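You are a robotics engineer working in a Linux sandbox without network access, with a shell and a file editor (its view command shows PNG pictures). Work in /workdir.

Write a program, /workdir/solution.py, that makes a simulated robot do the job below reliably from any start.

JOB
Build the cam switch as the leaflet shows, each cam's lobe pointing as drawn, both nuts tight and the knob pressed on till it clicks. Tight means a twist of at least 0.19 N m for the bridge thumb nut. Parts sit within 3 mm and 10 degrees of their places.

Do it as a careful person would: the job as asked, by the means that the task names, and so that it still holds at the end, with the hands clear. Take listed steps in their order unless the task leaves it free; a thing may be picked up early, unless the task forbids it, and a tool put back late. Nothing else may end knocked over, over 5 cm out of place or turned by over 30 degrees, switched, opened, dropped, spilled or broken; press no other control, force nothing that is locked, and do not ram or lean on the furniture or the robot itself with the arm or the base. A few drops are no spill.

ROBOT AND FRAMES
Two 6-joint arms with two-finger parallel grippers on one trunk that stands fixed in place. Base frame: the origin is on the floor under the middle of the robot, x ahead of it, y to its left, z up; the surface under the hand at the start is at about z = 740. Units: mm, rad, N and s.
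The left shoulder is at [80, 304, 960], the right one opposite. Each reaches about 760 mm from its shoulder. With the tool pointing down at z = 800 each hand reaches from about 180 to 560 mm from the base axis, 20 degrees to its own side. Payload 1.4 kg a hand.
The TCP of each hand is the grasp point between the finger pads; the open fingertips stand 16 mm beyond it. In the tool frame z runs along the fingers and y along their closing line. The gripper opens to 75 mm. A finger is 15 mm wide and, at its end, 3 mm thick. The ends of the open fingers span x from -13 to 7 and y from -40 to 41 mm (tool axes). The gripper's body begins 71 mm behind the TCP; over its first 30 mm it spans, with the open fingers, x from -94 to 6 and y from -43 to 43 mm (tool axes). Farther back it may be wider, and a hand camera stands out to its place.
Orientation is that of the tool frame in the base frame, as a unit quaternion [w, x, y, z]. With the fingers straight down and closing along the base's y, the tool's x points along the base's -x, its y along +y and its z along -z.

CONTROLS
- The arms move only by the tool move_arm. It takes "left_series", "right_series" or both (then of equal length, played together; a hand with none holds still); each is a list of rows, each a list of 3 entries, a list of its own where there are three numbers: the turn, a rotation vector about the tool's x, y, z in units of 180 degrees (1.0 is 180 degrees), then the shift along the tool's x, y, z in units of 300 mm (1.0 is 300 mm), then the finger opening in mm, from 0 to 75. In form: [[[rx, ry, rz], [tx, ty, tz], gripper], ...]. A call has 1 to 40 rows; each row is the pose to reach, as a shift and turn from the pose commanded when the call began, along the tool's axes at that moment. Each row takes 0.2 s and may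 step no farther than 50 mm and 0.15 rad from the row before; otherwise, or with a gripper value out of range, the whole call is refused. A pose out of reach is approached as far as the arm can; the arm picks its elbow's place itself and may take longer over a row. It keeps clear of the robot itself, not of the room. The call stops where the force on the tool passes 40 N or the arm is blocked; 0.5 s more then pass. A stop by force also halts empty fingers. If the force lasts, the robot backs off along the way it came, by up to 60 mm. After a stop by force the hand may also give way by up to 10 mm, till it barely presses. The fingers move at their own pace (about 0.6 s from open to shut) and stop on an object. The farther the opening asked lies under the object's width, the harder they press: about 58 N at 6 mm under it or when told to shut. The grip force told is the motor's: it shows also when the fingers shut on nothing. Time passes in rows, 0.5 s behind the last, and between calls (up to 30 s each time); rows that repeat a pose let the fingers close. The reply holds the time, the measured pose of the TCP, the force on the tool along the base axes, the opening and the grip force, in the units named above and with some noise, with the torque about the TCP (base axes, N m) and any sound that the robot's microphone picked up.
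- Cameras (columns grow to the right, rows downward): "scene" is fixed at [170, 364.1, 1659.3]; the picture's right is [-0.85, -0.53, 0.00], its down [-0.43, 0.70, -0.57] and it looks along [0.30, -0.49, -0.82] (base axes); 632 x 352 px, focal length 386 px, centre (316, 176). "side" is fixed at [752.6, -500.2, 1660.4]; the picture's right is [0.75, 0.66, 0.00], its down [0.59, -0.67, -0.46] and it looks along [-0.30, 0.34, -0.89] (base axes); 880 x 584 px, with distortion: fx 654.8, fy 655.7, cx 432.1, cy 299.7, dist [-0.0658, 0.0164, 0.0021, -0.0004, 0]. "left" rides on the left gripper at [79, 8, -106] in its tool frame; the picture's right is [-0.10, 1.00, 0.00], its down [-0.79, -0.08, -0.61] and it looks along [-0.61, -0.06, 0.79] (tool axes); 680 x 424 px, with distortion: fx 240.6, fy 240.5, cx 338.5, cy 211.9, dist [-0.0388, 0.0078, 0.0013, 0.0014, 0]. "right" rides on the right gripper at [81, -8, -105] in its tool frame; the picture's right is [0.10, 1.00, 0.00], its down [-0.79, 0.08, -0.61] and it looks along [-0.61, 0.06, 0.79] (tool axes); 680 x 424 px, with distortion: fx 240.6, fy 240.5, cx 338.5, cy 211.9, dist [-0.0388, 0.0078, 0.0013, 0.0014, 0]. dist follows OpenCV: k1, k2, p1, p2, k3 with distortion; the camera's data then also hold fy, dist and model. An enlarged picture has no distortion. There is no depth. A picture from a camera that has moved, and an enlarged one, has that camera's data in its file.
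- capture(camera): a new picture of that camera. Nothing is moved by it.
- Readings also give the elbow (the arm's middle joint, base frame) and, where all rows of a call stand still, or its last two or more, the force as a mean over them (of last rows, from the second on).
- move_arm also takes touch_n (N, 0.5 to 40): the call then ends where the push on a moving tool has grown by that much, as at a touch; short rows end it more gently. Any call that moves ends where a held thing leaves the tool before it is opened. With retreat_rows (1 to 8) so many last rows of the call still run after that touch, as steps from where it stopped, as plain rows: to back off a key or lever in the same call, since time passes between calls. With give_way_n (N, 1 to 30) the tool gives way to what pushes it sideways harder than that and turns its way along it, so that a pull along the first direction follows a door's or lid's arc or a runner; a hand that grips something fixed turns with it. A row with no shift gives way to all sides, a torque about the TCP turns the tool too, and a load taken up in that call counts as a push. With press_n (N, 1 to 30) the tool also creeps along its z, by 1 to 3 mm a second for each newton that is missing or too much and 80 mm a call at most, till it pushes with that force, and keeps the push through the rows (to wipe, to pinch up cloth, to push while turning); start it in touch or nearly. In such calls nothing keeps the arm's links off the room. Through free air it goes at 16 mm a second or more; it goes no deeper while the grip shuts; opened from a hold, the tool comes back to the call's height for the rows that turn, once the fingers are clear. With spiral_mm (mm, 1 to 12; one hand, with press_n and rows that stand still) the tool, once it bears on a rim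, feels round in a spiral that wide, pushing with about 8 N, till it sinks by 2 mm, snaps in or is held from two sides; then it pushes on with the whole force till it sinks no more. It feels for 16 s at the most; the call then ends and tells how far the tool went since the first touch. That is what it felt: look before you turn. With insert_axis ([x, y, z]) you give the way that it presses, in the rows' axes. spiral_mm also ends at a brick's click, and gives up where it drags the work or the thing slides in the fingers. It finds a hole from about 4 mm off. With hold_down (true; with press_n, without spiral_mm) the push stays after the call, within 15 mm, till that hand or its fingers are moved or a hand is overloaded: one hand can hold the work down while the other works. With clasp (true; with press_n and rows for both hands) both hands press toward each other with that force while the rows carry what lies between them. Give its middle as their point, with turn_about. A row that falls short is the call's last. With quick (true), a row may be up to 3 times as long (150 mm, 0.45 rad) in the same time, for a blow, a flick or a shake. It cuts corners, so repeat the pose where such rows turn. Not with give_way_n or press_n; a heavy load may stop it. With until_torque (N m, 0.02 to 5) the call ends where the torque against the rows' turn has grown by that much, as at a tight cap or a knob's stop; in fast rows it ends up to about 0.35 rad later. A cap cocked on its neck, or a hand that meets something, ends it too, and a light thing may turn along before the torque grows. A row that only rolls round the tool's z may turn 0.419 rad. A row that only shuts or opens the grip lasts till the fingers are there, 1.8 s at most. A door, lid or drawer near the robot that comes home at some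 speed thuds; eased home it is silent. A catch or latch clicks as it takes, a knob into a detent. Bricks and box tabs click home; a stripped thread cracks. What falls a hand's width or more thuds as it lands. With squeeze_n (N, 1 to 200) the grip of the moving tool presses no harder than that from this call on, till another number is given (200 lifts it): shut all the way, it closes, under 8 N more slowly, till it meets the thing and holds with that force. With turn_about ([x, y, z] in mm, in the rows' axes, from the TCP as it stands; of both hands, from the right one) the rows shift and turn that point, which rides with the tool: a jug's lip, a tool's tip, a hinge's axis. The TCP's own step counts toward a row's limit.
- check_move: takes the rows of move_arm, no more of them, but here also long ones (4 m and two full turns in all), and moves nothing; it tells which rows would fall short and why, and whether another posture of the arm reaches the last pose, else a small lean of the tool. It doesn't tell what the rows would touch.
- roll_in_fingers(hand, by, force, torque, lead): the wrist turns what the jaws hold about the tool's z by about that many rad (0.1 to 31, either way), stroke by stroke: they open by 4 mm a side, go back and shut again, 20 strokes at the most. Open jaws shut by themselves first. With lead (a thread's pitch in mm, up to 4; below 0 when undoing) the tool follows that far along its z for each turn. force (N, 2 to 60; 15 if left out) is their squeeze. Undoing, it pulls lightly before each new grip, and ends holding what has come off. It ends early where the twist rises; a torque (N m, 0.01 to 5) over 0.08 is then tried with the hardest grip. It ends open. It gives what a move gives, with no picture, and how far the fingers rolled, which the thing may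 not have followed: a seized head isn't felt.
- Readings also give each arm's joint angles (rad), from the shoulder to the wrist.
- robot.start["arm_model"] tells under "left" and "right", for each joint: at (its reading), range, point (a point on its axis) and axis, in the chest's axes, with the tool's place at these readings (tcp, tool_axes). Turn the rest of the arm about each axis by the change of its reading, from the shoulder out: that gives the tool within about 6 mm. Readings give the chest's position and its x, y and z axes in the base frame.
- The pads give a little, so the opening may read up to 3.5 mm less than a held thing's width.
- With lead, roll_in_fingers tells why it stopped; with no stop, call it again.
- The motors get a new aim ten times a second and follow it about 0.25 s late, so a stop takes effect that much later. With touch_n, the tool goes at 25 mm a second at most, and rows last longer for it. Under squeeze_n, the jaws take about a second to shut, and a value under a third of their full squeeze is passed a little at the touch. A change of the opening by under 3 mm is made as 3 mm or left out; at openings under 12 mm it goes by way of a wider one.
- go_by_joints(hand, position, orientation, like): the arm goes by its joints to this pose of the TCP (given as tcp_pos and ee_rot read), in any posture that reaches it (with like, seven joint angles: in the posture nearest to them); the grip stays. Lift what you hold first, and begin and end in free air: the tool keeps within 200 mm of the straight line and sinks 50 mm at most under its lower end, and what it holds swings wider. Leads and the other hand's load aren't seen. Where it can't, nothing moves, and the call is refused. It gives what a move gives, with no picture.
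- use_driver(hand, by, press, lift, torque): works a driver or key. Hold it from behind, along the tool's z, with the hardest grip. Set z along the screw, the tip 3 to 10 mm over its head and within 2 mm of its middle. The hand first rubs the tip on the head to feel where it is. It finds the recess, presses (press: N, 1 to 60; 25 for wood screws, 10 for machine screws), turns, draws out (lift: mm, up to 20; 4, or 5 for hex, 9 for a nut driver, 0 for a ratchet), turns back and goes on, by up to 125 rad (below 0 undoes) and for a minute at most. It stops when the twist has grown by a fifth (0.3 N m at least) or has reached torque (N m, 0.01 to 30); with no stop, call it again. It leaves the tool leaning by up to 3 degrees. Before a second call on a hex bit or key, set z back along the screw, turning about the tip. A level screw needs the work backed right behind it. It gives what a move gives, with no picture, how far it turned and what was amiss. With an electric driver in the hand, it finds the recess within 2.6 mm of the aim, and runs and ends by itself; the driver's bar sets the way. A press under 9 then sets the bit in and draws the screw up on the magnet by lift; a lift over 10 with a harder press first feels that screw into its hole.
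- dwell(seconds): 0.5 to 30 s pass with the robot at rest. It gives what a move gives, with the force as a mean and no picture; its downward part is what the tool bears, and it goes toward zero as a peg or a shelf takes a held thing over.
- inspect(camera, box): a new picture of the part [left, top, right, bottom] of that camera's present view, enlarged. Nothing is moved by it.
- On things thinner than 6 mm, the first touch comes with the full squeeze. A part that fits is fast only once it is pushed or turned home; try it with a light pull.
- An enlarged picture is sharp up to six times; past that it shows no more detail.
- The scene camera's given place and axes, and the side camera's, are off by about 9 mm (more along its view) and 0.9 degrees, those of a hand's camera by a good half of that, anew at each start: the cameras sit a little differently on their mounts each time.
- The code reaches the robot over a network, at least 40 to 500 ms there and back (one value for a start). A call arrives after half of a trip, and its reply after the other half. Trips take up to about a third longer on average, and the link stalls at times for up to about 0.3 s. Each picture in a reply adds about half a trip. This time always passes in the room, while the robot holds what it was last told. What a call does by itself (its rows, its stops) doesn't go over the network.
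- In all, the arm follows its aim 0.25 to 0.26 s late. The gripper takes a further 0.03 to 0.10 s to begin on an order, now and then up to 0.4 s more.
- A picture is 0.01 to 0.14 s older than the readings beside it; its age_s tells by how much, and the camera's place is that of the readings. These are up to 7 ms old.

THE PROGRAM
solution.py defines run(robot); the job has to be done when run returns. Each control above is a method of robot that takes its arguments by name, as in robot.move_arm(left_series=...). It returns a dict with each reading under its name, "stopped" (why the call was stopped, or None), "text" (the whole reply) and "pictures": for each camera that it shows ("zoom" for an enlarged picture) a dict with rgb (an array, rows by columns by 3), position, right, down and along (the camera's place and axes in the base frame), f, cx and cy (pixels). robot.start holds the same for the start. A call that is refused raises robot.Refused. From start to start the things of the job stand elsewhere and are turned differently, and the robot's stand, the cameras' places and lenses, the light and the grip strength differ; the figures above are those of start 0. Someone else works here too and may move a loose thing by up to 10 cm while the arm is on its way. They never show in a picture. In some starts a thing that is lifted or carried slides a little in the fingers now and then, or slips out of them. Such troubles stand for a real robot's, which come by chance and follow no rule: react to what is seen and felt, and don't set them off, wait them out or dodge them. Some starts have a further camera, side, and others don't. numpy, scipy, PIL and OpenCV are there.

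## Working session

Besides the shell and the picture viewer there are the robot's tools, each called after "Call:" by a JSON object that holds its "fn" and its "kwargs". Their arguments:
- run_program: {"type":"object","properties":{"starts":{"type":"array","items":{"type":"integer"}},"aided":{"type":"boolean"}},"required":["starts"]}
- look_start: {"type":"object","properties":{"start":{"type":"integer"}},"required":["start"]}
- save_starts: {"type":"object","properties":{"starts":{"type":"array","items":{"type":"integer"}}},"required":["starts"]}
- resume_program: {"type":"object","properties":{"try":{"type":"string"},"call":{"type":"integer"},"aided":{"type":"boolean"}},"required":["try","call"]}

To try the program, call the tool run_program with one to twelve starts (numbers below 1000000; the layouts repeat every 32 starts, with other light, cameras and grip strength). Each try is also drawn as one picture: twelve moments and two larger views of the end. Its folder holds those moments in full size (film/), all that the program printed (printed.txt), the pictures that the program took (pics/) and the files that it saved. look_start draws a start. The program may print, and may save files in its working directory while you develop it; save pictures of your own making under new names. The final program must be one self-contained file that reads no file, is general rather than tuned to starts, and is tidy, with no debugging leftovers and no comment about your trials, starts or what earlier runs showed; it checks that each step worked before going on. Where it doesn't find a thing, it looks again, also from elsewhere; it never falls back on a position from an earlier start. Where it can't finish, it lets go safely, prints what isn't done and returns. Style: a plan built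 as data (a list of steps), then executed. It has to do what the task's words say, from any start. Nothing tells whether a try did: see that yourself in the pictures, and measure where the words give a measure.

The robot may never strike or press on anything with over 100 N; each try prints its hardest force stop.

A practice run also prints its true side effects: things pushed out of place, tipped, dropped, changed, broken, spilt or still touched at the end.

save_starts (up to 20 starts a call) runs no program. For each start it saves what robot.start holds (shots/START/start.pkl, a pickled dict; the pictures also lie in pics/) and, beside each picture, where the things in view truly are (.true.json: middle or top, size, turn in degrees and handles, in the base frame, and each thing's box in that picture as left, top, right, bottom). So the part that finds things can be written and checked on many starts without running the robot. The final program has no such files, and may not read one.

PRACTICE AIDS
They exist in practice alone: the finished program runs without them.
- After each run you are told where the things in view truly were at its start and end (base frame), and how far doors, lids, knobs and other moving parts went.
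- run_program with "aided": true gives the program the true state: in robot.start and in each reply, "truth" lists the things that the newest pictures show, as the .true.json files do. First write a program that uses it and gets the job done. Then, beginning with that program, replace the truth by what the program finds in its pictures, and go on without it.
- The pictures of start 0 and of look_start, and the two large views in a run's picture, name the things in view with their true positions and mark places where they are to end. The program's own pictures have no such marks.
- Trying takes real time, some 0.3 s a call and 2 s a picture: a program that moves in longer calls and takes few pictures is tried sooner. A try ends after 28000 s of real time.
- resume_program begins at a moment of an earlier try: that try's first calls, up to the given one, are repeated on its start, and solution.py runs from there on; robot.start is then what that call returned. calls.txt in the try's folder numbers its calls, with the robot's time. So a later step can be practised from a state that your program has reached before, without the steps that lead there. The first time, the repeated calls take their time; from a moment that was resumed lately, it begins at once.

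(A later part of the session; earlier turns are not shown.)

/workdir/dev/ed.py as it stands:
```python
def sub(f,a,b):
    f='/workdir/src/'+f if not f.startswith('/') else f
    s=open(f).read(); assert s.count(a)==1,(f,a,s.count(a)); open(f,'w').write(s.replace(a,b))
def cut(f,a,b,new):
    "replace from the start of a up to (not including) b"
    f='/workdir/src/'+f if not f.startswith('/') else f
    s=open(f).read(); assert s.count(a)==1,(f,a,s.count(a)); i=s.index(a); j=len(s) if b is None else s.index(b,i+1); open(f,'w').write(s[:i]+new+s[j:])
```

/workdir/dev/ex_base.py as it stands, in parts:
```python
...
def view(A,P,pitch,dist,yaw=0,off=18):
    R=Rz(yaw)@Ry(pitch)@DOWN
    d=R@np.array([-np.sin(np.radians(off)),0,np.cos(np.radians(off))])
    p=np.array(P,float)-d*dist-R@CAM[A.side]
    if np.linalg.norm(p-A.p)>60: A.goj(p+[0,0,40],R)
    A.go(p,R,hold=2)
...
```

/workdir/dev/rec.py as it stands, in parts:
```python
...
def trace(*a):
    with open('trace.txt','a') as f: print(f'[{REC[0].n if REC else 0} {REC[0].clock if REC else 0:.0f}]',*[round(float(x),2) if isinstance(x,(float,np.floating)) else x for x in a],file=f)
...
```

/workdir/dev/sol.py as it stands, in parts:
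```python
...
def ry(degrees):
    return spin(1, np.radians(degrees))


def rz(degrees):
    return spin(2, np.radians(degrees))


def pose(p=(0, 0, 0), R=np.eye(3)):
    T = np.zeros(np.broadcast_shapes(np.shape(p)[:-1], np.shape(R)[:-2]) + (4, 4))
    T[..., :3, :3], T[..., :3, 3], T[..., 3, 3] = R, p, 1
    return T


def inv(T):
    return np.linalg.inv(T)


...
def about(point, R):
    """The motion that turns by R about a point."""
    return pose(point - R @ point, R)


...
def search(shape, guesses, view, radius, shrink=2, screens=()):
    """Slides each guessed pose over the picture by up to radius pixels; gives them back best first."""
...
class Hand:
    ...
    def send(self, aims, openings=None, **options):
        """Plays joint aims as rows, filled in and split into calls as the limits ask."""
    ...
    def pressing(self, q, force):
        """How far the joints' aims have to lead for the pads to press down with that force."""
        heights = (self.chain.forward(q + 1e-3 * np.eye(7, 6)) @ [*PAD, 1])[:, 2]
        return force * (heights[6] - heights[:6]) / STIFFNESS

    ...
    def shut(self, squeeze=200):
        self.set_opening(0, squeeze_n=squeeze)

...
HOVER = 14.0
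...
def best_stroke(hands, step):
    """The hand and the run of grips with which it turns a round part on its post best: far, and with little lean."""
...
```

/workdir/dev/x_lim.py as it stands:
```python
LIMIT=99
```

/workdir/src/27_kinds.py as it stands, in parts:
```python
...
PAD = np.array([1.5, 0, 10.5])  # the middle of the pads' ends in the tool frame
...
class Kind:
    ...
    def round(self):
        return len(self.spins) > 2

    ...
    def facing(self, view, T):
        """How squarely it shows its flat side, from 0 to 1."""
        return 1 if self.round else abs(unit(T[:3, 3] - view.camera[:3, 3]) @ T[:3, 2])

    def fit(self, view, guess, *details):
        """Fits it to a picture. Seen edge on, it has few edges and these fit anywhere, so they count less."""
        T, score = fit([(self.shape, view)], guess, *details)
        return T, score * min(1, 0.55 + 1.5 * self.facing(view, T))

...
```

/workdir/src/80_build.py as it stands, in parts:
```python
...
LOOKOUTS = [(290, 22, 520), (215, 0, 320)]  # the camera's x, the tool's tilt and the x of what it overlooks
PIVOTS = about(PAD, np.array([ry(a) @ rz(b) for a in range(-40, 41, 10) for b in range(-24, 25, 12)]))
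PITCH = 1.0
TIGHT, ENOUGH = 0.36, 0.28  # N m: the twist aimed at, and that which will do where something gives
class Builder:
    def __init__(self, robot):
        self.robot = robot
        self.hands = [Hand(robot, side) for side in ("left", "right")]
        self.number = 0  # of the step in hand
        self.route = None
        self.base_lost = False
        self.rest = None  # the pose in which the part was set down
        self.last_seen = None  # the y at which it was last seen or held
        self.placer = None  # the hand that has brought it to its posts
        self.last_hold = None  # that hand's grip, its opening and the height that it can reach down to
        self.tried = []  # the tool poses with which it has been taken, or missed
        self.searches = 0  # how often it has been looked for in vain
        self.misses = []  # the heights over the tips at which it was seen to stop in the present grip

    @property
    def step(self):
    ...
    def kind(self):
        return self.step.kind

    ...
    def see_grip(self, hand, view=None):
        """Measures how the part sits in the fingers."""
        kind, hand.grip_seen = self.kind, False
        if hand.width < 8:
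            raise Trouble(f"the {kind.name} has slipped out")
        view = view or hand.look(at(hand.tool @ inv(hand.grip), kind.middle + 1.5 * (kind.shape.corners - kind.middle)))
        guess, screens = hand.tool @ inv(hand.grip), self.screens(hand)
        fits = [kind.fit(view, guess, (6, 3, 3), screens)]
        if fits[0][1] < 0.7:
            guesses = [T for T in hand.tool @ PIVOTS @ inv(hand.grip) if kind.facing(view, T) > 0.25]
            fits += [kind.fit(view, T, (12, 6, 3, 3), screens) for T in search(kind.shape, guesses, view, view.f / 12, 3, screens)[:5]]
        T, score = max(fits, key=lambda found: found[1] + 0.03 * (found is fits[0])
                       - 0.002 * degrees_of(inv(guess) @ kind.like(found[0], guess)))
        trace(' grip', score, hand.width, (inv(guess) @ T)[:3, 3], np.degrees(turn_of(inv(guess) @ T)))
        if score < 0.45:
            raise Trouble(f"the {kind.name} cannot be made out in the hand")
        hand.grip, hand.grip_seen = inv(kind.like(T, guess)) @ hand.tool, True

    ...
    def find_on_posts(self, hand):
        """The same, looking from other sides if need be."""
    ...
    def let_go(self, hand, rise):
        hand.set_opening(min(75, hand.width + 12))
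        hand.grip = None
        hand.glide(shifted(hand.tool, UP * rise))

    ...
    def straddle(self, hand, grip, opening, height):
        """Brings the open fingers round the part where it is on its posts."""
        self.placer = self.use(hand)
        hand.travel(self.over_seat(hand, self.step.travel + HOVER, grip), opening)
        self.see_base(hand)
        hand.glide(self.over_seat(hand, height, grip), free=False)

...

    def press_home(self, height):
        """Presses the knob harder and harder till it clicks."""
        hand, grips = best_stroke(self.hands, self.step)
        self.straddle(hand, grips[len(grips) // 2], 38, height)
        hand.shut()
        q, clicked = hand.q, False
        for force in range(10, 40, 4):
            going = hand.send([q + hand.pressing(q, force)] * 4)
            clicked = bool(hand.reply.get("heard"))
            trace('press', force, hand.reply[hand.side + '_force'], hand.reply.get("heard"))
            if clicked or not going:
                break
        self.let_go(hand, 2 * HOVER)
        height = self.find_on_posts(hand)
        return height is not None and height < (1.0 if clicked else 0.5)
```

View /workdir/v/m.png

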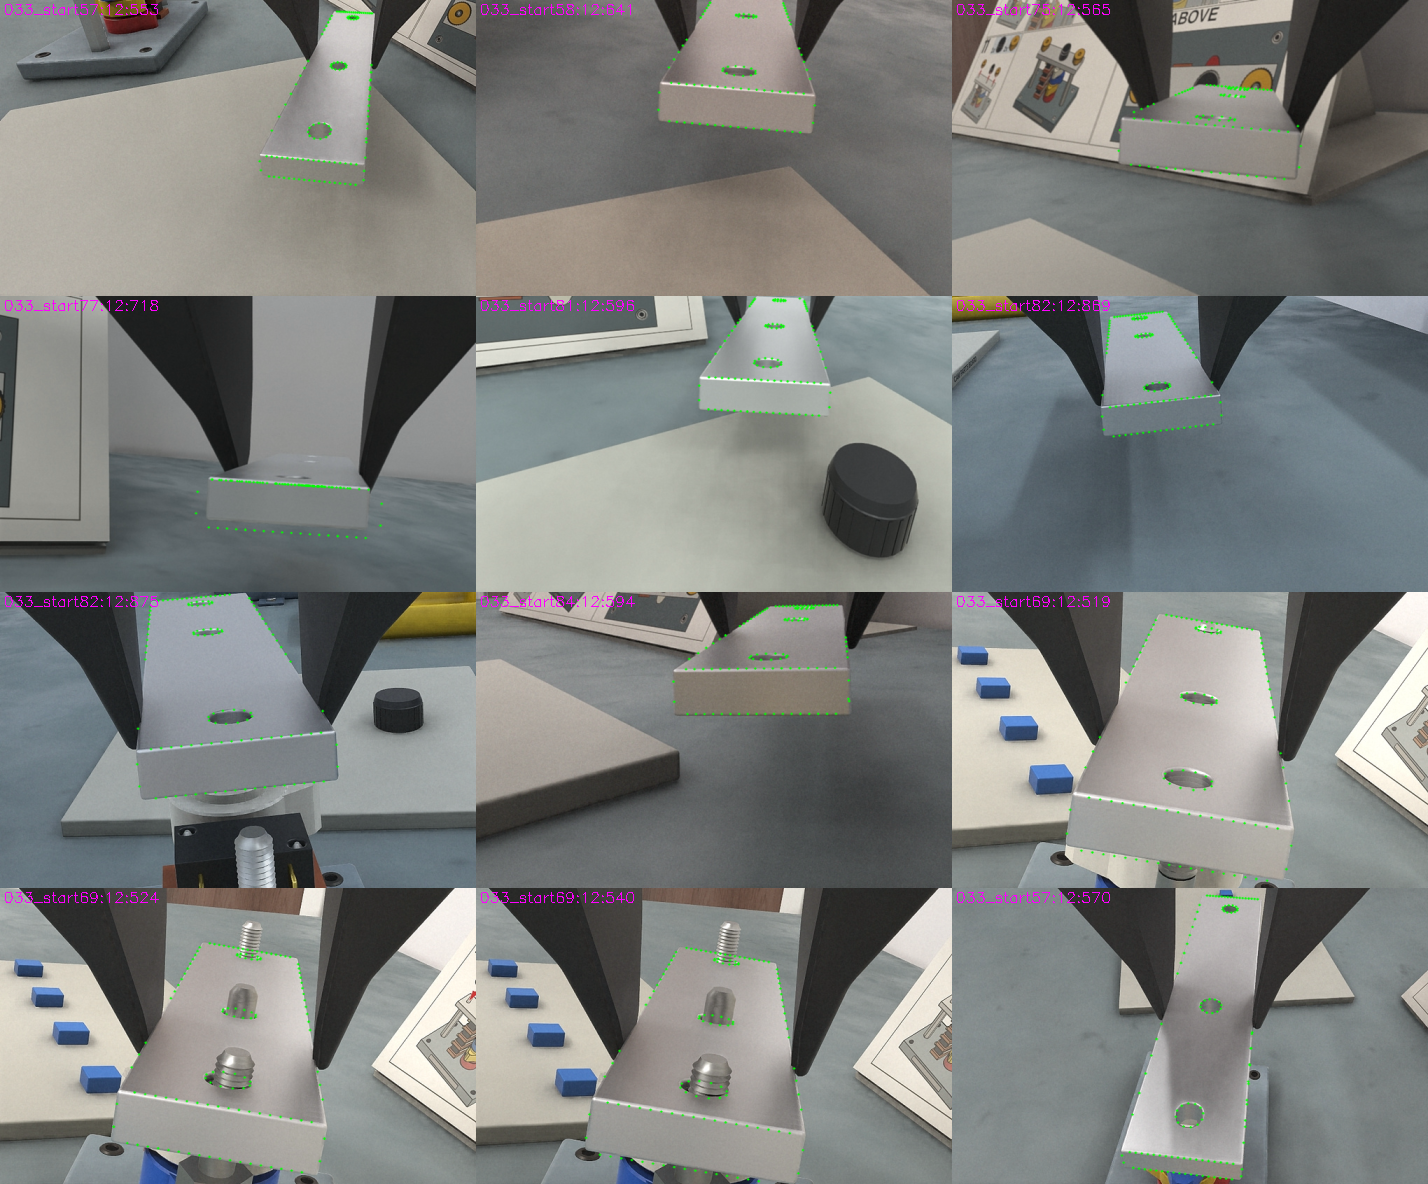

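```bash
cd /workdir/dev; cp -r ../src src_033; python3 - <<'E'
from ed import *
sub('80_build.py','''PIVOTS = about(PAD, np.array([ry(a) @ rz(b) for a in range(-40, 41, 10) for b in range(-24, 25, 12)]))
''','')
sub('80_build.py','''            guesses = [T for T in hand.tool @ PIVOTS @ inv(hand.grip) if kind.facing(view, T) > 0.25]
            fits += [kind.fit(view, T, (12, 6, 3, 3), screens) for T in search(kind.shape, guesses, view, view.f / 12, 3, screens)[:5]]
''','''            guesses = search(kind.shape, kind.slid(view, hand.tool, hand.grip), view, view.f / 12, 3, screens)
            fits += [kind.fit(view, T, (12, 6, 3, 3), screens) for T in guesses[:15 if kind.long else 5]]
''')
sub('27_kinds.py','''    def fit(self, view, guess, *details):''','''    def slid(self, view, tool, grip):
        """The poses into which it may have slid from a grip and in which it can be made out."""
        if self.long:
            poses = tool @ about(PAD, ry(range(-40, 41, 4))) @ inv(grip)
            poses = [T @ pose([along, 0, 0]) for T in poses for along in range(-20, 21, 4)]
        else:
            poses = [tool @ about(PAD, ry(a) @ rz(b)) @ inv(grip) for a in range(-40, 41, 10) for b in range(-24, 25, 12)]
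        return [T for T in poses if self.facing(view, T) > (0.05 if self.long else 0.25)]

    def fit(self, view, guess, *details):''')
E
python3 mkres.py 033_start55:985
cat > x_exp.py <<'E'
def EXPERIMENT(b):
    hand=b.placer
    hand.shut(); q=hand.q
    def show(tag,f,ok): print(tag,f,hand.reply[hand.side+'_force'],np.round(hand.read[:3,3],1),np.round(hand.q-q,3),ok,hand.reply.get('heard'),(hand.reply['stopped'] or '')[:18],hand.reply['clock'])
    for f in range(10,44,4):
        ok=hand.send([q+hand.pressing(q,f)]); show('one',f,ok)
    hand.send([q]*3); show('rel',0,True)
    for f in range(10,44,4):
        ok=hand.send([q+hand.pressing(q,f)]*2); show('two',f,ok)
    hand.send([q]*3); show('rel',0,True)
    b.let_go(hand,28); print(b.find_on_posts(hand))
E
cd ..; dev/build.sh dev/rec.py dev/x_main.py dev/x_res.py dev/x_lim.py dev/x_exp.py
```

```text
033_start55 985 step 15
```

Call:
{"fn": "resume_program", "kwargs": {"try": "033_start55", "call": 985}}

```text
start 55: the program ran to its end; ended at 2009 s after 25 calls; force stops 0; side effects: none; picture: runs/034_start55/film.png
truly, at the start (base frame, mm): cam switch base middle [541.0, 79.0, 789.0], turned -71.0 degrees; fibre barrier middle [550.0, 383.0, 757.0], turned -90.0 degrees; lever switch middle [503.0, 451.0, 745.0], turned -126.0 degrees; red cam middle [477.0, -73.0, 756.0], turned 0.0 degrees; fibre barrier middle [550.0, 331.0, 757.0], turned -90.0 degrees; lever switch middle [482.0, 351.0, 753.0], turned 19.0 degrees; yellow cam middle [487.0, -158.0, 756.0], turned -116.0 degrees; fibre barrier middle [550.0, 279.0, 757.0], turned -90.0 degrees; lever switch middle [426.0, 320.0, 749.0], turned 17.0 degrees; blue cam middle [573.0, -253.0, 748.0], turned -28.0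 degrees; fibre barrier middle [550.0, 227.0, 757.0], turned -90.0 degrees; lever switch middle [480.0, 229.0, 753.0], turned -90.0 degrees; white cam middle [549.0, -110.0, 756.0], turned -41.0 degrees; switch bridge middle [603.0, -135.0, 752.0], turned -90.0 degrees; bridge thumb nut middle [662.0, 318.0, 747.0], turned -168.0 degrees; bridge thumb nut middle [493.0, 290.0, 755.0], turned -143.0 degrees
truly, at the end (base frame, mm): cam switch base middle [541.0, 79.0, 789.0], turned -71.0 degrees; fibre barrier middle [536.0, 96.0, 804.0], turned 109.0 degrees; lever switch middle [536.0, 97.0, 812.0], turned -72.0 degrees; red cam middle [549.0, 68.0, 764.0], turned 22.0 degrees; fibre barrier middle [536.0, 96.0, 789.0], turned -71.0 degrees; lever switch middle [536.0, 97.0, 797.0], turned -71.0 degrees; yellow cam middle [542.0, 66.0, 779.0], turned -162.0 degrees; fibre barrier middle [536.0, 95.0, 774.0], turned -71.0 degrees; lever switch middle [536.0, 96.0, 766.0], turned -71.0 degrees; blue cam middle [547.0, 64.0, 794.0], turned -71.0 degrees; fibre barrier middle [536.0, 95.0, 758.0], turned 109.0 degrees; lever switch middle [535.0, 96.0, 781.0], turned -70.0 degrees; white cam middle [543.0, 66.0, 810.0], turned -161.0 degrees; switch bridge middle [541.0, 79.0, 823.0], turned -71.0 degrees; bridge thumb nut middle [560.0, 26.0, 834.0], turned 124.0 degrees; bridge thumb nut middle [523.0, 132.0, 834.0], turned -167.0 degrees
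resumed at 985 sig miss 0.3741657386774108
one 10 [-3.1, 0.7, 8.0] [542.3  69.2 850. ] [ 0.    0.01 -0.    0.01  0.    0.  ] True None  1977.5
one 14 [-3.6, 1.5, 11.9] [541.3  69.4 849.1] [-0.    0.    0.    0.01 -0.    0.  ] True None  1978.5
one 18 [4.0, -1.9, 19.3] [540.5  69.5 848. ] [-0.    0.01  0.    0.01 -0.    0.  ] True None  1979.4
one 22 [-0.1, -0.7, 19.5] [538.7  71.  845.6] [0.   0.01 0.01 0.01 0.   0.  ] True None  1980.4
one 26 [-4.4, 1.8, 23.3] [538.   71.3 844.3] [ 0.    0.01  0.01  0.01 -0.    0.  ] True None  1981.3
one 30 [-0.8, 0.4, 2.6] [542.4  68.6 849.2] [-0.    0.01 -0.    0.01  0.    0.  ] False snap stopped in row 1 ( 1982.7
one 34 [0.0, -0.7, 3.6] [541.7  68.5 848.8] [-0.   -0.01  0.03 -0.03 -0.    0.  ] False None stopped in row 4 ( 1984.6
one 38 [2.3, -1.9, 4.6] [542.   68.1 849.4] [-0.   -0.01  0.04 -0.03  0.    0.  ] False None stopped in row 5 ( 1986.6
one 42 [2.4, -1.1, 3.9] [541.6  68.3 848.7] [-0.   -0.03  0.06 -0.06  0.    0.  ] False None stopped in row 5 ( 1988.6
rel 0 [-13.4, 6.8, 0.3] [542.9  68.6 849.9] [ 0.   -0.01  0.02 -0.02 -0.    0.  ] True None  1989.9
two 10 [-2.7, 1.0, 10.3] [541.3  68.6 848.1] [-0.   -0.    0.02 -0.01 -0.    0.  ] True None  1991.2
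two 14 [-4.4, 2.9, 14.5] [540.3  68.9 847. ] [-0.   -0.    0.02 -0.01 -0.    0.  ] True None  1992.4
two 18 [-0.8, 1.0, 18.5] [539.7  69.2 846.1] [-0.   -0.    0.02 -0.01 -0.01  0.  ] True None  1993.5
two 22 [-2.5, 0.3, 21.6] [537.7  70.7 843.6] [-0.    0.01  0.02  0.   -0.01  0.  ] True None  1994.7
two 26 [1.9, -0.3, 26.9] [536.9  71.3 839.6] [-0.    0.01  0.02 -0.   -0.01  0.  ] True None  1995.9
two 30 [-0.5, 1.1, 3.5] [542.3  68.5 849.3] [-0.    0.    0.01 -0.01 -0.    0.  ] False None stopped in row 2 ( 1997.2
two 34 [0.9, 0.3, 4.0] [542.2  68.2 849.3] [-0.   -0.01  0.02 -0.02 -0.01  0.  ] False None stopped in row 5 ( 1999.1
two 38 [3.0, -1.9, 3.7] [542.2  68.7 849. ] [-0.   -0.02  0.04 -0.04 -0.    0.  ] False None stopped in row 6 ( 2001.1
two 42 [2.7, -1.0, 4.5] [542.   68.9 848.5] [-0.   -0.01  0.04 -0.04 -0.    0.  ] False None stopped in row 6 ( 2003.1
rel 0 [-12.4, 6.2, 0.3] [542.6  68.6 849.9] [-0.   -0.    0.02 -0.01 -0.01  0.  ] True None  2004.4
0.34970756234531564
real 176 cpu 4 MB 166
```

```bash
cd /workdir/dev; python3 - <<'E'
from ed import *
cut('80_build.py','    def press_home(self, height):',None,'''    def press_home(self, height):
        """Presses the knob harder and harder till it clicks. It is done when after that it is seen to be down."""
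        if self.clicked and height < 1:
            return True
        hand, grips = best_stroke(self.hands, self.step)
        self.straddle(hand, grips[len(grips) // 2], 38, height)
        hand.shut()
        q = hand.q
        for force in range(10, 44, 4):
            hand.send([q + hand.pressing(q, force)] * 4)
            trace('press', force, hand.reply[hand.side + '_force'], hand.reply.get("heard"))
            if hand.reply.get("heard"):
                self.clicked = True
                break
        self.let_go(hand, 2 * HOVER)
        return False


''')
sub('80_build.py','''was seen to stop in the present grip
''','''was seen to stop in the present grip
        self.clicked = False  # whether the knob has been heard to click
''')
E
cd ..; ls; ls shots | tr '\n' ' '; ls v | tr '\n' ' '; cat src/25_shapes.py src/30_chain.py src/50_calib.py src/60_find.py
```

```text
dev
pics
runs
shots
solution.py
src
start0
v
0 1 10 11 12 13 14 15 16 17 18 19 2 20 21 22 23 24 25 26 27 28 29 3 30 31 4 5 6 7 8 9 a.png b.png leaf_005_start0.png leaf_005_start11.png leaf_005_start4.png leaf_005_start6.png m.png m2.png scene0.png scene1.png side.png # ---------------------------------------------------------------- shapes
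# The base's frame lies in the middle of the plate's underside, x toward the shaft. Each part's
# frame lies in its underside too, z up when it is seated.

BASE_HEIGHT = TABLE + 3.5  # it stands on feet
PLATE_TOP = 11.85
STUDS = [(-56, 0), (56, 0)]
SHAFT = (13, 0)
PIN_CENTRE = (-17, 0)
PIN_OFFSETS = np.array([(-5.15, -11.1), (5.15, 11.1)])
PIN_TIP, SHOULDER, SHAFT_TIP, STUD_TIP = 73.5, 75, 94, 95
AXIS = (0, 0)


def base_shape():
    shape = Shape()
    plate = rect(142.9, 82.9)
    shape.prism(level(plate, 0), level(plate, PLATE_TOP), (0.3, 0.1, 0.1), (20, 2))
    for screw in rect(124, 64):
        shape.circle(screw, 12.55, 4, 1.5, 16)
        shape.circle(screw, 12.55, 1.9, 0.7, 10)
    for stud in STUDS:
        hexagon = ring(6.03, 6, stud, 30)
        shape.prism(level(hexagon, PLATE_TOP), level(hexagon, SHOULDER), (1, 0.6, 0.3), (2, 12))
        shape.cone(stud, SHOULDER, 2.9, STUD_TIP - 1.2, 2.9, 0.7, 6)
        shape.cone(stud, STUD_TIP - 1.2, 2.9, STUD_TIP, 2)
        shape.circle(stud, STUD_TIP, 2, 1, 12)
        shape.circle(stud, SHOULDER, 2.9, 0.3, 8)
    square = rect(10.03, 10.03, SHAFT)
    shape.prism(level(square, PLATE_TOP), level(square, 71), (1, 0.6, 0.3), (3, 12))
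    shape.prism(level(square, 71), level(rect(5.9, 5.9, SHAFT), 74.9), (0.5, 1, 0), (2, 2))
    shape.cone(SHAFT, 74.9, 2.98, SHAFT_TIP - 1.5, 2.98, 1, 6)
    shape.cone(SHAFT, SHAFT_TIP - 1.5, 2.98, SHAFT_TIP, 2)
    shape.circle(SHAFT, SHAFT_TIP, 2, 1, 12)
    for pin in PIN_CENTRE + PIN_OFFSETS:
        shape.cone(pin, PLATE_TOP, 1.35, PIN_TIP - 1.3, 1.35, 1, 14)
        shape.cone(pin, PIN_TIP - 1.3, 1.35, PIN_TIP, 0.45, 0.5, 1)
        shape.circle(pin, PIN_TIP, 0.45, 0.4, 6)
        shape.circle(pin, PLATE_TOP, 1.35, 0.3, 6)
    shape.outline([(x, -42.1, 6.2 + z) for x, z in rect(68.8, 6.2)], 0.6, 6)  # the label
    return shape


def barrier_shape():
    shape = Slab(20.1, 34.1, 5.05, 0.45)
    for hole, z in product(PIN_OFFSETS, (0.12, 4.93)):
        shape.circle(hole, z, 1.9, 1.6, 12)
    return shape


def switch_shape():
    shape = Shape()
    shape.prism(level(rect(15.8, 27.7), 0), level(rect(15.8, 27.7), 10.15), (1, 1, 0.7), (10, 4))
    for hole, z in product(PIN_OFFSETS, (0, 10.15)):
        shape.circle(hole, z, 1.88, 0.7, 12)
    for y in (-9, 0, 9):  # terminals
        for aside, z in ((0.3, 7.4), (-0.3, 7.4), (0, 2.1)):
            shape.line((-8.3, y + aside, z), (-15, y + aside, z), 0.7, 4)
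        shape.line((-15, y, 2.1), (-15, y, 7.4), 0.7, 2)
    for z in (4.1, 7.25):  # lever
        shape.line((8.65, -12, z), (11.54, 12, z), 0.5, 10)
    shape.line((11.54, 12, 4.1), (11.54, 12, 7.25), 0.5, 2)
    return shape


def cam_shape():
    shape = Shape()
    shape.cone(AXIS, 0, 15, 12.1, 15, 1, 5)
    shape.cone(AXIS, 12.1, 10.05, 14.93, 10.05, 0.5, 1)
    shape.circle(AXIS, 0, 15.01, 0.8, 32, (35, 325))
    shape.circle(AXIS, 12.1, 14.8, 1, 32, (35, 325))
    shape.circle(AXIS, 12.1, 10.05, 0.3, 16)
    shape.circle(AXIS, 14.93, 10.05, 0.7, 24)
    lobe = [(12.7, -8.35), (20.11, -4.62), (22.19, -2.07), (22.19, 2.07), (20.11, 4.62), (12.7, 8.35)]
    foot, top = level(lobe, 0), level(lobe, 12.1)
    shape.solid(foot, top)
    for k, count in enumerate((5, 2, 2, 2, 5)):
        shape.line(foot[k], foot[k + 1], 1, count)
        shape.line(top[k], top[k + 1], 1.3, count)
        shape.line(foot[k], top[k], 0.3 * (k > 0), 3)
    for z in (0, 14.93):
        shape.outline(level(rect(10.71, 10.71), z), 1.3, 6)
    return shape


def bridge_shape():
    shape = Shape()
    shape.prism(level(rect(135.7, 29.7), 0), level(rect(135.7, 29.7), 7.7), (1, 0.5, 0.6), (18, 2))
    for hole, z in product(STUDS + [SHAFT], (0, 7.7)):
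        shape.circle(hole, z, 3.6, 1.2, 12)
    return shape


def nut_shape():
    shape = Shape()
    shape.cone(AXIS, 0, 7.33, 0.55, 7.89)
    shape.cone(AXIS, 0.55, 7.89, 4.95, 7.89, 1, 3)
    shape.cone(AXIS, 4.95, 12, 5.65, 12.69)
    shape.cone(AXIS, 5.65, 12.69, 14.35, 12.69, 1, 5)
    shape.cone(AXIS, 14.35, 12.69, 15, 12)
    for z, radius, weight, count in ((0, 7.33, 0.8, 20), (0.55, 7.9, 0.6, 20), (4.95, 7.9, 1, 20), (4.95, 12, 0.8, 32),
                                     (5.65, 12.69, 0.8, 32), (14.35, 12.7, 0.6, 32), (15, 12, 0.8, 32),
                                     (0, 3.98, 1, 12), (15, 3.98, 1, 12)):
        shape.circle(AXIS, z, radius, weight, count)
    return shape


def knob_shape():
    shape = Shape()
    shape.cone(AXIS, 0, 11.55, 0.7, 12.05)
    shape.cone(AXIS, 0.7, 12.25, 12.45, 12.25, 1, 8)
    shape.cone(AXIS, 12.45, 12.05, 16, 11, 1, 2)
    for z, radius, weight, count in ((0, 11.55, 1, 32), (0.7, 12.15, 0.5, 32), (12.45, 12.15, 0.7, 32), (16, 11, 1, 32),
                                     (0, 3.3, 1, 12)):
        shape.circle(AXIS, z, radius, weight, count)
    return shape


@cache
def gripper_shape(opening, with_camera=False):
    """Fingers and body in the tool frame; the edges are those that the hand's camera sees."""
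    shape = Shape()
    sections = [(16, -5, 3), (-11.4, -31.5, 7.1), (-36, -55, 17), (-52, -94, 23), (-71, -94, 30)]  # z, back, thickness
    for side in (-1, 1):
        def on(x, depth, z):
            return x, side * (opening / 2 + depth), z
        for pair in zip(sections, sections[1:]):
            shape.solid([on(x, depth, z) for z, back, thick in pair for x in (back, 7) for depth in (0, thick)])
        shape.line(on(7, 3.04, 13.5), on(7, 7.08, -9.44), 1, 12)
        shape.line(on(7, 7.08, -11.44), on(7.42, 16.58, -35), 1, 12)
        shape.line(on(6.4, 0.5, 15.4), on(6.4, 2, 15.4), 2, 3)
        shape.line(on(3, 0.1, 14.56), on(-0.95, 0.1, 14.56), opening > 45, 6)
        shape.line(on(-4.95, 0.1, 14), on(-22, 0.1, -5), opening > 45, 12)
    shape.solid(level(rect(100, 86, (-44, 0)), -71), level(rect(100, 86, (-44, 0)), -170))
    if with_camera:
        shape.solid([(x, y, z) for x, z in ((6, -106), (72, -98), (98, -114), (90, -136), (6, -136)) for y in (-22, 22)])
    return shape


BASE = base_shape()


# ---------------------------------------------------------------- arms

MOVING_JOINTS = [0, 1, 3, 4, 5, 6]
LEAST_ELBOW = np.radians(40)  # the readings stray far from the truth on a straighter arm
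PLATFORM = np.array([184, 866])  # the robot's own platform lies behind this x and under this z
HAND_OUTLINE = gripper_shape(50, True).samples(3, 40)


class Chain:
    """Closed-form kinematics. The joints are swing, shoulder, elbow, pitch, yaw and roll."""

    def __init__(self, start, side):
        model = start["arm_model"][side]
        chest = pose(start["chest position"], np.array(start["chest axes"]).T)
        upright = np.array([0, 0, 0, 0, np.pi / 2, 0])
        motion, points = chest, []
        for joint, angle in zip(MOVING_JOINTS, upright):
            point, axis = np.array(model["point"][joint]), unit(np.array(model["axis"][joint]))
            points.append(at(motion, point))
            motion = motion @ about(point, turn(axis * (angle - model["at"][joint])))
        swing, shoulder, elbow, pitch, yaw, roll = points
        wrist = np.array([roll[0], swing[1], yaw[2]])
        self.foot = np.array([swing[0], swing[1], 0])
        self.shoulder = (shoulder - self.foot)[[0, 2]]
        self.links = np.array([norm(elbow - shoulder), norm(pitch - elbow), wrist[2] - pitch[2]])
        self.crook = np.arctan2(elbow[0] - pitch[0], pitch[2] - elbow[2])
        self.tool = at(motion, model["tcp"]) - wrist
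        self.limit = np.abs(np.array(model["range"])[MOVING_JOINTS] - upright[:, None]).min(1)

    def forward(self, q):
        lean = np.cumsum(q[..., 1:4], -1) - [0, self.crook, 0]
        out, up = self.shoulder[0] + np.sin(lean) @ self.links, self.shoulder[1] + np.cos(lean) @ self.links
        R = spin(2, q[..., 0]) @ spin(1, lean[..., 2]) @ spin(0, q[..., 4]) @ spin(2, q[..., 5])
        wrist = np.stack([out * np.cos(q[..., 0]), out * np.sin(q[..., 0]), up], -1)
        return pose(self.foot + wrist + R @ self.tool, R)

    def stretch(self, q):
        return self.links[0] * np.sin(q[1]) + self.links[1] * np.sin(q[1] + q[2] - self.crook)

    def joints(self, T):
        """The joint angles for poses; beyond reach the elbow comes out straight."""
        x, y, z = np.moveaxis(T[..., :3, 3] - T[..., :3, :3] @ self.tool - self.foot, -1, 0)
        swing = np.arctan2(y, x)
        R = spin(2, -swing) @ T[..., :3, :3]
        lean = np.arctan2(R[..., 0, 2], R[..., 2, 2]) % (2 * np.pi)
        upper, fore, hand = self.links
        out = np.hypot(x, y) - self.shoulder[0] - hand * np.sin(lean)
        up = z - self.shoulder[1] - hand * np.cos(lean)
        bend = np.arccos(np.clip((out ** 2 + up ** 2 - upper ** 2 - fore ** 2) / (2 * upper * fore), -1, 1))
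        shoulder = np.arctan2(out, up) - np.arctan2(fore * np.sin(bend), upper + fore * np.cos(bend))
        elbow = bend + self.crook
        return np.stack([swing, shoulder, elbow, lean - shoulder - elbow,
                         -np.arcsin(np.clip(R[..., 1, 2], -1, 1)), np.arctan2(R[..., 1, 0], R[..., 1, 1])], -1)

    def slack(self, q):
        """The least angle left to any joint's end; 100 mm left to the platform count as 1 rad."""
        room = self.limit - np.abs(q) - 0.09
        room[..., 2] = np.minimum(q[..., 2] - LEAST_ELBOW, 2.5 - q[..., 2])
        T = self.forward(q)[..., [0, 2], :]
        clear = (T[..., :3] @ HAND_OUTLINE.T + (T[..., 3] - PLATFORM)[..., None]).max(-2).min(-1)
        return np.minimum(room.min(-1), clear / 100)
# ---------------------------------------------------------------- learning the robot's errors

BASE_MIDDLE = np.array([0, 0, 45.0])
BASE_SPAN = np.vstack([level(rect(150, 90), 0), level(rect(124, 20), 100)])


def span(middle, reach):
    """The corners of a cube."""
    return middle + reach * np.array(list(product((-1, 1), repeat=3)))


def levelled(base):
    return pose(at(base, BASE_MIDDLE) - BASE_MIDDLE, rz(heading(base[:3, 0])))


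def viewing(hand, point, yaw, tilt, distance, ahead=14):
    """The tool pose that has the point in sight, so many degrees clear of the fingertips.

    The tilt is raised as far as reach asks."""
    R = pointing(yaw, tilt + np.arange(0, 50, 3))
    sight = R @ ry(ahead) @ hand.mount[:3, 2]
    poses = pose(point - distance * sight - R @ hand.mount[:3, 3], R)
    return poses[np.argmax(np.minimum(hand.slack(poses), 0.25))]


def learn_mount(hand):
    """Finds where the camera sits by looking at the fingers over the bare table."""
    for place in ([320, 280], [310, 200], [310, 370]):
        hand.travel(pose([place[0], hand.sign * place[1], 900], pointing(0, -10)))
        sights = []
        for opening in (70, 46, 20):
            hand.set_opening(opening)
            view = hand.look(at(hand.tool, [(7, y, z) for y in (-54, 54) for z in (-40, 34)]))
            view.camera = hand.mount
            sights.append((gripper_shape(hand.width), view))
        guesses = shifted(pose(), np.outer(np.arange(-12, 13, 3), hand.mount[:3, 2]))
        fits = [fit(sights, pose(at(T, [5, 0, 10]) - [5, 0, 10]), (10, 6, 3, 3), spread=[8] * 3 + [0.4] * 3)
                for T in search(sights[0][0], guesses, sights[0][1], 40, 1)[:3]]
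        T, score = max(fits, key=score_of)
        trace('mount', hand.side, T[:3, 3], np.degrees(turn_of(T)), [round(f[1], 2) for f in fits])
        if score > 0.45:
            hand.mount = inv(T) @ hand.mount
            return
    raise Trouble(f"the {hand.side} camera does not show its fingers clearly")


def find_base(hand, shape):
    """Tries every turn and place of the base in a wide picture. Gives the picture and the pose."""
    for y, yaw in ((0, -25), (120, -5), (-120, -40), (0, 0)):
        middle = np.array([510, hand.sign * y, BASE_HEIGHT])
        hand.travel(viewing(hand, middle + 30 * UP, hand.sign * yaw, 12, 400, 18))
        view = hand.look(middle + np.vstack([level(rect(230, 560), z) for z in (0, 100)]))
        guesses = [pose(middle + [0, aside, 0], R) for aside in range(-180, 181, 90) for R in rz(np.arange(0, 360, 8))]
        T, score = best_of(shape, guesses, view, 70, 1, [hand.fingers()], 10)
        view = hand.look(at(T, BASE_SPAN * 1.3))
        guesses = [shifted(T @ pose(R=R), T[:3, 2] * z) for R in rz([-5, 0, 5, 175, 180, 185]) for z in (-15, 0, 15)]
        T, score = best_of(shape, guesses, view, 50, 2, [hand.fingers()], 12)
        trace('find base', hand.side, T[:3, 3], heading(T[:3, 0]), score)
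        if score > 0.55:
            return view, T
    raise Trouble(f"the {hand.side} camera does not find the base")


def calibrate(hands):
    """Looks at the base from several sides with each hand and learns how far the readings are off."""
    sightings = []
    for hand in hands:
        learn_mount(hand)
        view, base = find_base(hand, BASE)
        sightings.append((hand, hand.q, inv(view.camera) @ base))
        learn_errors(hands, sightings, base)
        outward = heading(hand.base[:3, 3] - hand.chain.foot)
        for yaw, tilt, distance in ((-35, 10, 290), (0, 25, 270), (35, 10, 290), (0, 0, 270)):
            stand = viewing(hand, at(hand.base, BASE_MIDDLE), outward + yaw, tilt, distance)
            if hand.slack(stand) > 0.05:
                hand.travel(stand)
                view = hand.look(at(hand.base, BASE_SPAN * 1.15))
                base, score = track(BASE, [view], hand.base, 20, [hand.fingers()])
                trace('base view', score)
                if score > 0.4:
                    sightings.append((hand, hand.q, inv(view.camera) @ base))
                    learn_errors(hands, sightings, hand.base)
        hand.park()


def learn_errors(hands, sightings, base):
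    """Fits the arms' errors and the base's place to sightings of (hand, joints, base in the camera's frame)."""
    def base_at(x):
        return pose([x[0], x[1], BASE_HEIGHT], rz(x[2]))

    def misses(x):
        errors = dict(zip(hands, x[3:].reshape(-1, 15) * scale))
        out = [x[3:]]
        for hand, q, seen in sightings:
            M = inv(base_at(x)) @ hand.forward(q, errors[hand]) @ hand.mount @ seen
            out += [at(M, BASE_MIDDLE) - BASE_MIDDLE, np.degrees(turn_of(M)) / 0.25]
        return np.concatenate(out)

    scale = np.r_[np.radians([0.7, 0.01, 0.01, 3, 3, 4] + [0.7] * 6), 8, 8, 8]
    start = np.r_[base[:2, 3], heading(base[:, 0]), np.concatenate([hand.errors / scale for hand in hands])]
    best = least_squares(misses, start, loss="soft_l1", f_scale=2)
    for hand, errors in zip(hands, best.x[3:].reshape(-1, 15)):
        hand.errors, hand.base = errors * scale, base_at(best.x)
    trace('errors', np.abs(best.fun[30:]).reshape(-1, 6).max(1), best.x[:3])


# ---------------------------------------------------------------- finding parts

CELL = 2.0
BOARD, CLUTTER = 8.0, 28.0  # heights of the boards, and the most that a loose thing reaches, over the table
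LEAFLET_SLOPE = 2.2


def tones_of(view):
    red, green, blue = np.moveaxis(np.log(view.image + 6), -1, 0)
    return np.dstack([(red + green + blue) / 3, red - blue, green - (red + blue) / 2])


def silhouette(view, shape, T, grow=1):
    mask = np.zeros(view.size[::-1], np.uint8)
    for corners in shape.pieces:
        local = at(inv(view.camera) @ T, corners)
        if local[:, 2].min() > 5:
            cv2.fillConvexPoly(mask, cv2.convexHull(view.project(local).round().astype(np.int32)), 1)
    return cv2.dilate(mask, np.ones((2 * grow + 1,) * 2, np.uint8)) > 0


class Survey:
    """What a wide picture tells of a stretch of the table: where things are and how high they stand."""

    def __init__(self, view, screens, middle):
        self.view, self.screens, self.middle = view, screens, middle
        self.origin = np.array([190, middle - 340])
        self.grid = self.origin + CELL * np.stack(np.mgrid[:295, :340], -1)
        self.hidden = np.any([silhouette(view, *screen, 3) for screen in screens], axis=0)
        tones = tones_of(view)
        self.table_tone = np.median(self.flat(tones, 0)[self.flat(~self.hidden, 0) > 0], axis=0)
        self.tones = tones - self.table_tone

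    def flat(self, image, height):
        """The picture laid out on the grid as if all in it were at that height."""
        pixels = self.view.pixel(np.dstack([self.grid, np.full(self.grid.shape[:2], TABLE + height)]))
        return cv2.remap(image.astype(np.float32), pixels.astype(np.float32), None, cv2.INTER_LINEAR)

    def spots(self, kind):
        """Places that have the kind's colour over about its area, the likeliest first."""
        alike = (norm((self.tones - kind.tone) / kind.tolerance, axis=-1) < 1.9) & ~self.hidden
        mask = ndimage.binary_fill_holes(ndimage.binary_closing(self.flat(alike, 13) > 0.5))
        mask = ndimage.binary_opening(mask, np.ones((4, 4)))
        (labels, count), depth = ndimage.label(mask), CELL * ndimage.distance_transform_edt(mask)
        spots = []
        for label in range(1, count + 1):
            cells = self.grid[labels == label]
            share, place = len(cells) * CELL ** 2 / kind.area, cells.mean(0)
            thin = np.log(8 / min(8, depth[labels == label].max()))
            if 0.12 < share < 6 and place[0] < 700:
                spots.append((max(abs(np.log(share)), 0.5) + 2 * thin + place[0] / 500, np.r_[place, TABLE + 13]))
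        return [place for _, place in sorted(spots, key=lambda spot: spot[0])]

    def outlines(self, kind):
        """Places where the edges of a long part are met, the best first. Bare metal has no colour to go by."""
        view, eye, fits, places = self.view, self.view.camera[:3, 3], [], []
        turns = [yaw @ roll for yaw in rz(np.arange(0, 180, 5)) for roll in rx([0, -13, 13])]
        for x, y in product((330, 480, 620), (-150, 0, 150)):
            place = np.array([x, self.middle + y, TABLE + 13])
            guesses = search(kind.shape, [pose(place - R @ kind.middle, R) for R in turns], view,
                             95 * view.f / norm(place - eye), 1, self.screens)
            fits += [fit([(kind.shape, view)], T, (4, 3), self.screens, [30] * 3 + [12] * 3) for T in guesses[:4]]
        for T, score in sorted(fits, key=score_of, reverse=True):
            sight = at(T, kind.middle) - eye
            place = eye + sight * (TABLE + 13 - eye[2]) / sight[2]
            if score > 0.45 and place[0] < 690 and all(norm(place - other) > 25 for other in places):
                places.append(place)
        return places

    def places(self, kind):
        return self.outlines(kind)[:3] + self.spots(kind)[:3] if kind.long else self.spots(kind)[:6]

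    def heights(self, without=None):
        """Heights over the table of the ground and of all that stands on it, leaving one (shape, pose) out."""
        bright, warm, green = np.moveaxis(cv2.blur(self.tones, (3, 3)), -1, 0)
        contrast = bright - cv2.medianBlur(np.uint8(np.clip(bright * 100 + 128, 0, 255)), 61) / 100 + 1.28
        bare = (np.abs(green) < 0.07) & (warm > -0.1) & (warm < 0.24) & (bright > -0.6) & (contrast > -0.33)
        bare &= (contrast < 0.09) | ((warm > 0.1) & (bright < 0.38))
        unknown = self.hidden | (silhouette(self.view, *without, 3) if without else False)
        thing = ndimage.binary_closing(ndimage.binary_opening(~bare & ~unknown, np.ones((4, 4))), np.ones((7, 7)))
        bare &= ~ndimage.binary_dilation(thing, iterations=3)
        nearest = ndimage.distance_transform_edt(~bare | unknown, return_distances=False, return_indices=True)
        board = ndimage.binary_opening((warm > 0.075)[tuple(nearest)], np.ones((9, 9)))
        ground = BOARD * (self.flat(board, BOARD) > 0.5)
        top, standing = ground.copy(), np.ones(ground.shape, bool)
        for height in np.arange(4, CLUTTER + 1, 4):
            standing &= (height <= ground) | (self.flat(thing, height) > 0.5)
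            top[standing] = np.maximum(top[standing], height)
        leaflet = ndimage.binary_closing((top > ground) & (self.grid[..., 0] > 660), np.ones((5, 5)))
        leaflet = ndimage.binary_opening(ndimage.binary_fill_holes(leaflet), np.ones((18, 18)))
        return ground, top + LEAFLET_SLOPE * CELL * np.cumsum(np.maximum.accumulate(leaflet, 0), 0)

    def cells(self, points):
        index = ((points[..., :2] - self.origin) / CELL).round().astype(int)
        return tuple(np.moveaxis(np.clip(index, 0, np.array(self.grid.shape[:2]) - 1), -1, 0))

    def surroundings(self, kind, T):
        """Heights round a part, as a function of the offset from its foot."""
        ground, top = self.heights((kind.shape, T))
        eye, middle = self.view.camera[:3, 3], at(T, kind.middle)
        corners = at(T, kind.shape.corners)
        low = corners[corners[:, 2] < corners[:, 2].min() + 1]
        for support in (0, BOARD):
            place = eye + (middle - eye) * (TABLE + support - eye[2]) / (kind.lowest(T) - eye[2])
            if ground[self.cells(place + (low - middle) * 0.8)].mean() < 0.4 * BOARD:
                break
        top = ndimage.maximum_filter(top, 3) - support
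        return lambda offsets: top[self.cells(place + offsets)]


def bare_table(offsets):
    return np.zeros(offsets.shape[:-1])


def has_colour(kind, view, T, table_tone):
    inner = at(T, kind.middle + 0.6 * (kind.shape.corners - kind.middle))
    pixels = view.pixel(inner)
    x, y = pixels[view.inside(pixels)].round().astype(int).T
    return len(x) > 3 and norm((np.median(tones_of(view)[y, x], 0) - table_tone - kind.tone) / kind.tolerance) < 3.5


def recognise(kind, view, place, radius, screens):
    """Tries every way that the part may lie or lean near a place. Gives the best pose and its score."""
    scale = view.f / norm(place - view.camera[:3, 3])
    leans = [turn(np.radians(angle) * np.r_[way, 0]) for angle in ((10,) if kind.long else (20, 38)) for way in ring(1, 8)]
    yaws = rz(np.arange(0, 360, 4 if kind.long else 12))
    groups = [(0, yaws[:1] if kind.round else yaws), (0.02, leans if kind.round else [a @ b for a in leans for b in yaws])]
    groups += [(0.03 if face[2, 2] < -0.9 else 0.05, yaws @ face) for face, _ in kind.faces[1:]]
    found = []
    for doubt, turns in groups:
        guesses = [pose(place - R @ kind.middle, R) for R in turns]
        for T in search(kind.shape, guesses, view, radius * scale, max(2, round(scale / 1.7)), screens)[:4]:
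            T, score = kind.fit(view, T, (9, 5, 3, 3), screens, [30] * 3 + [12] * 3)
            found.append((T, score - doubt))
        if max([score for _, score in found], default=0) > 0.8:
            break
    return max(found, key=score_of, default=(None, 0))
```

```bash
cd /workdir; python3 -c "
import cv2,numpy as np
ims=[cv2.imread(f'v/leaf_005_start{k}.png') for k in (0,4,6,11)]
print([i.shape for i in ims])
ims=[cv2.resize(i,(900,int(900*i.shape[0]/i.shape[1]))) for i in ims]
h=min(i.shape[0] for i in ims); ims=[i[:h] for i in ims]
cv2.imwrite('v/m.png',np.vstack([np.hstack(ims[:2]),np.hstack(ims[2:])]))"
```

```text
[(1500, 2000, 3), (1500, 2000, 3), (1500, 2000, 3), (1500, 2000, 3)]
```

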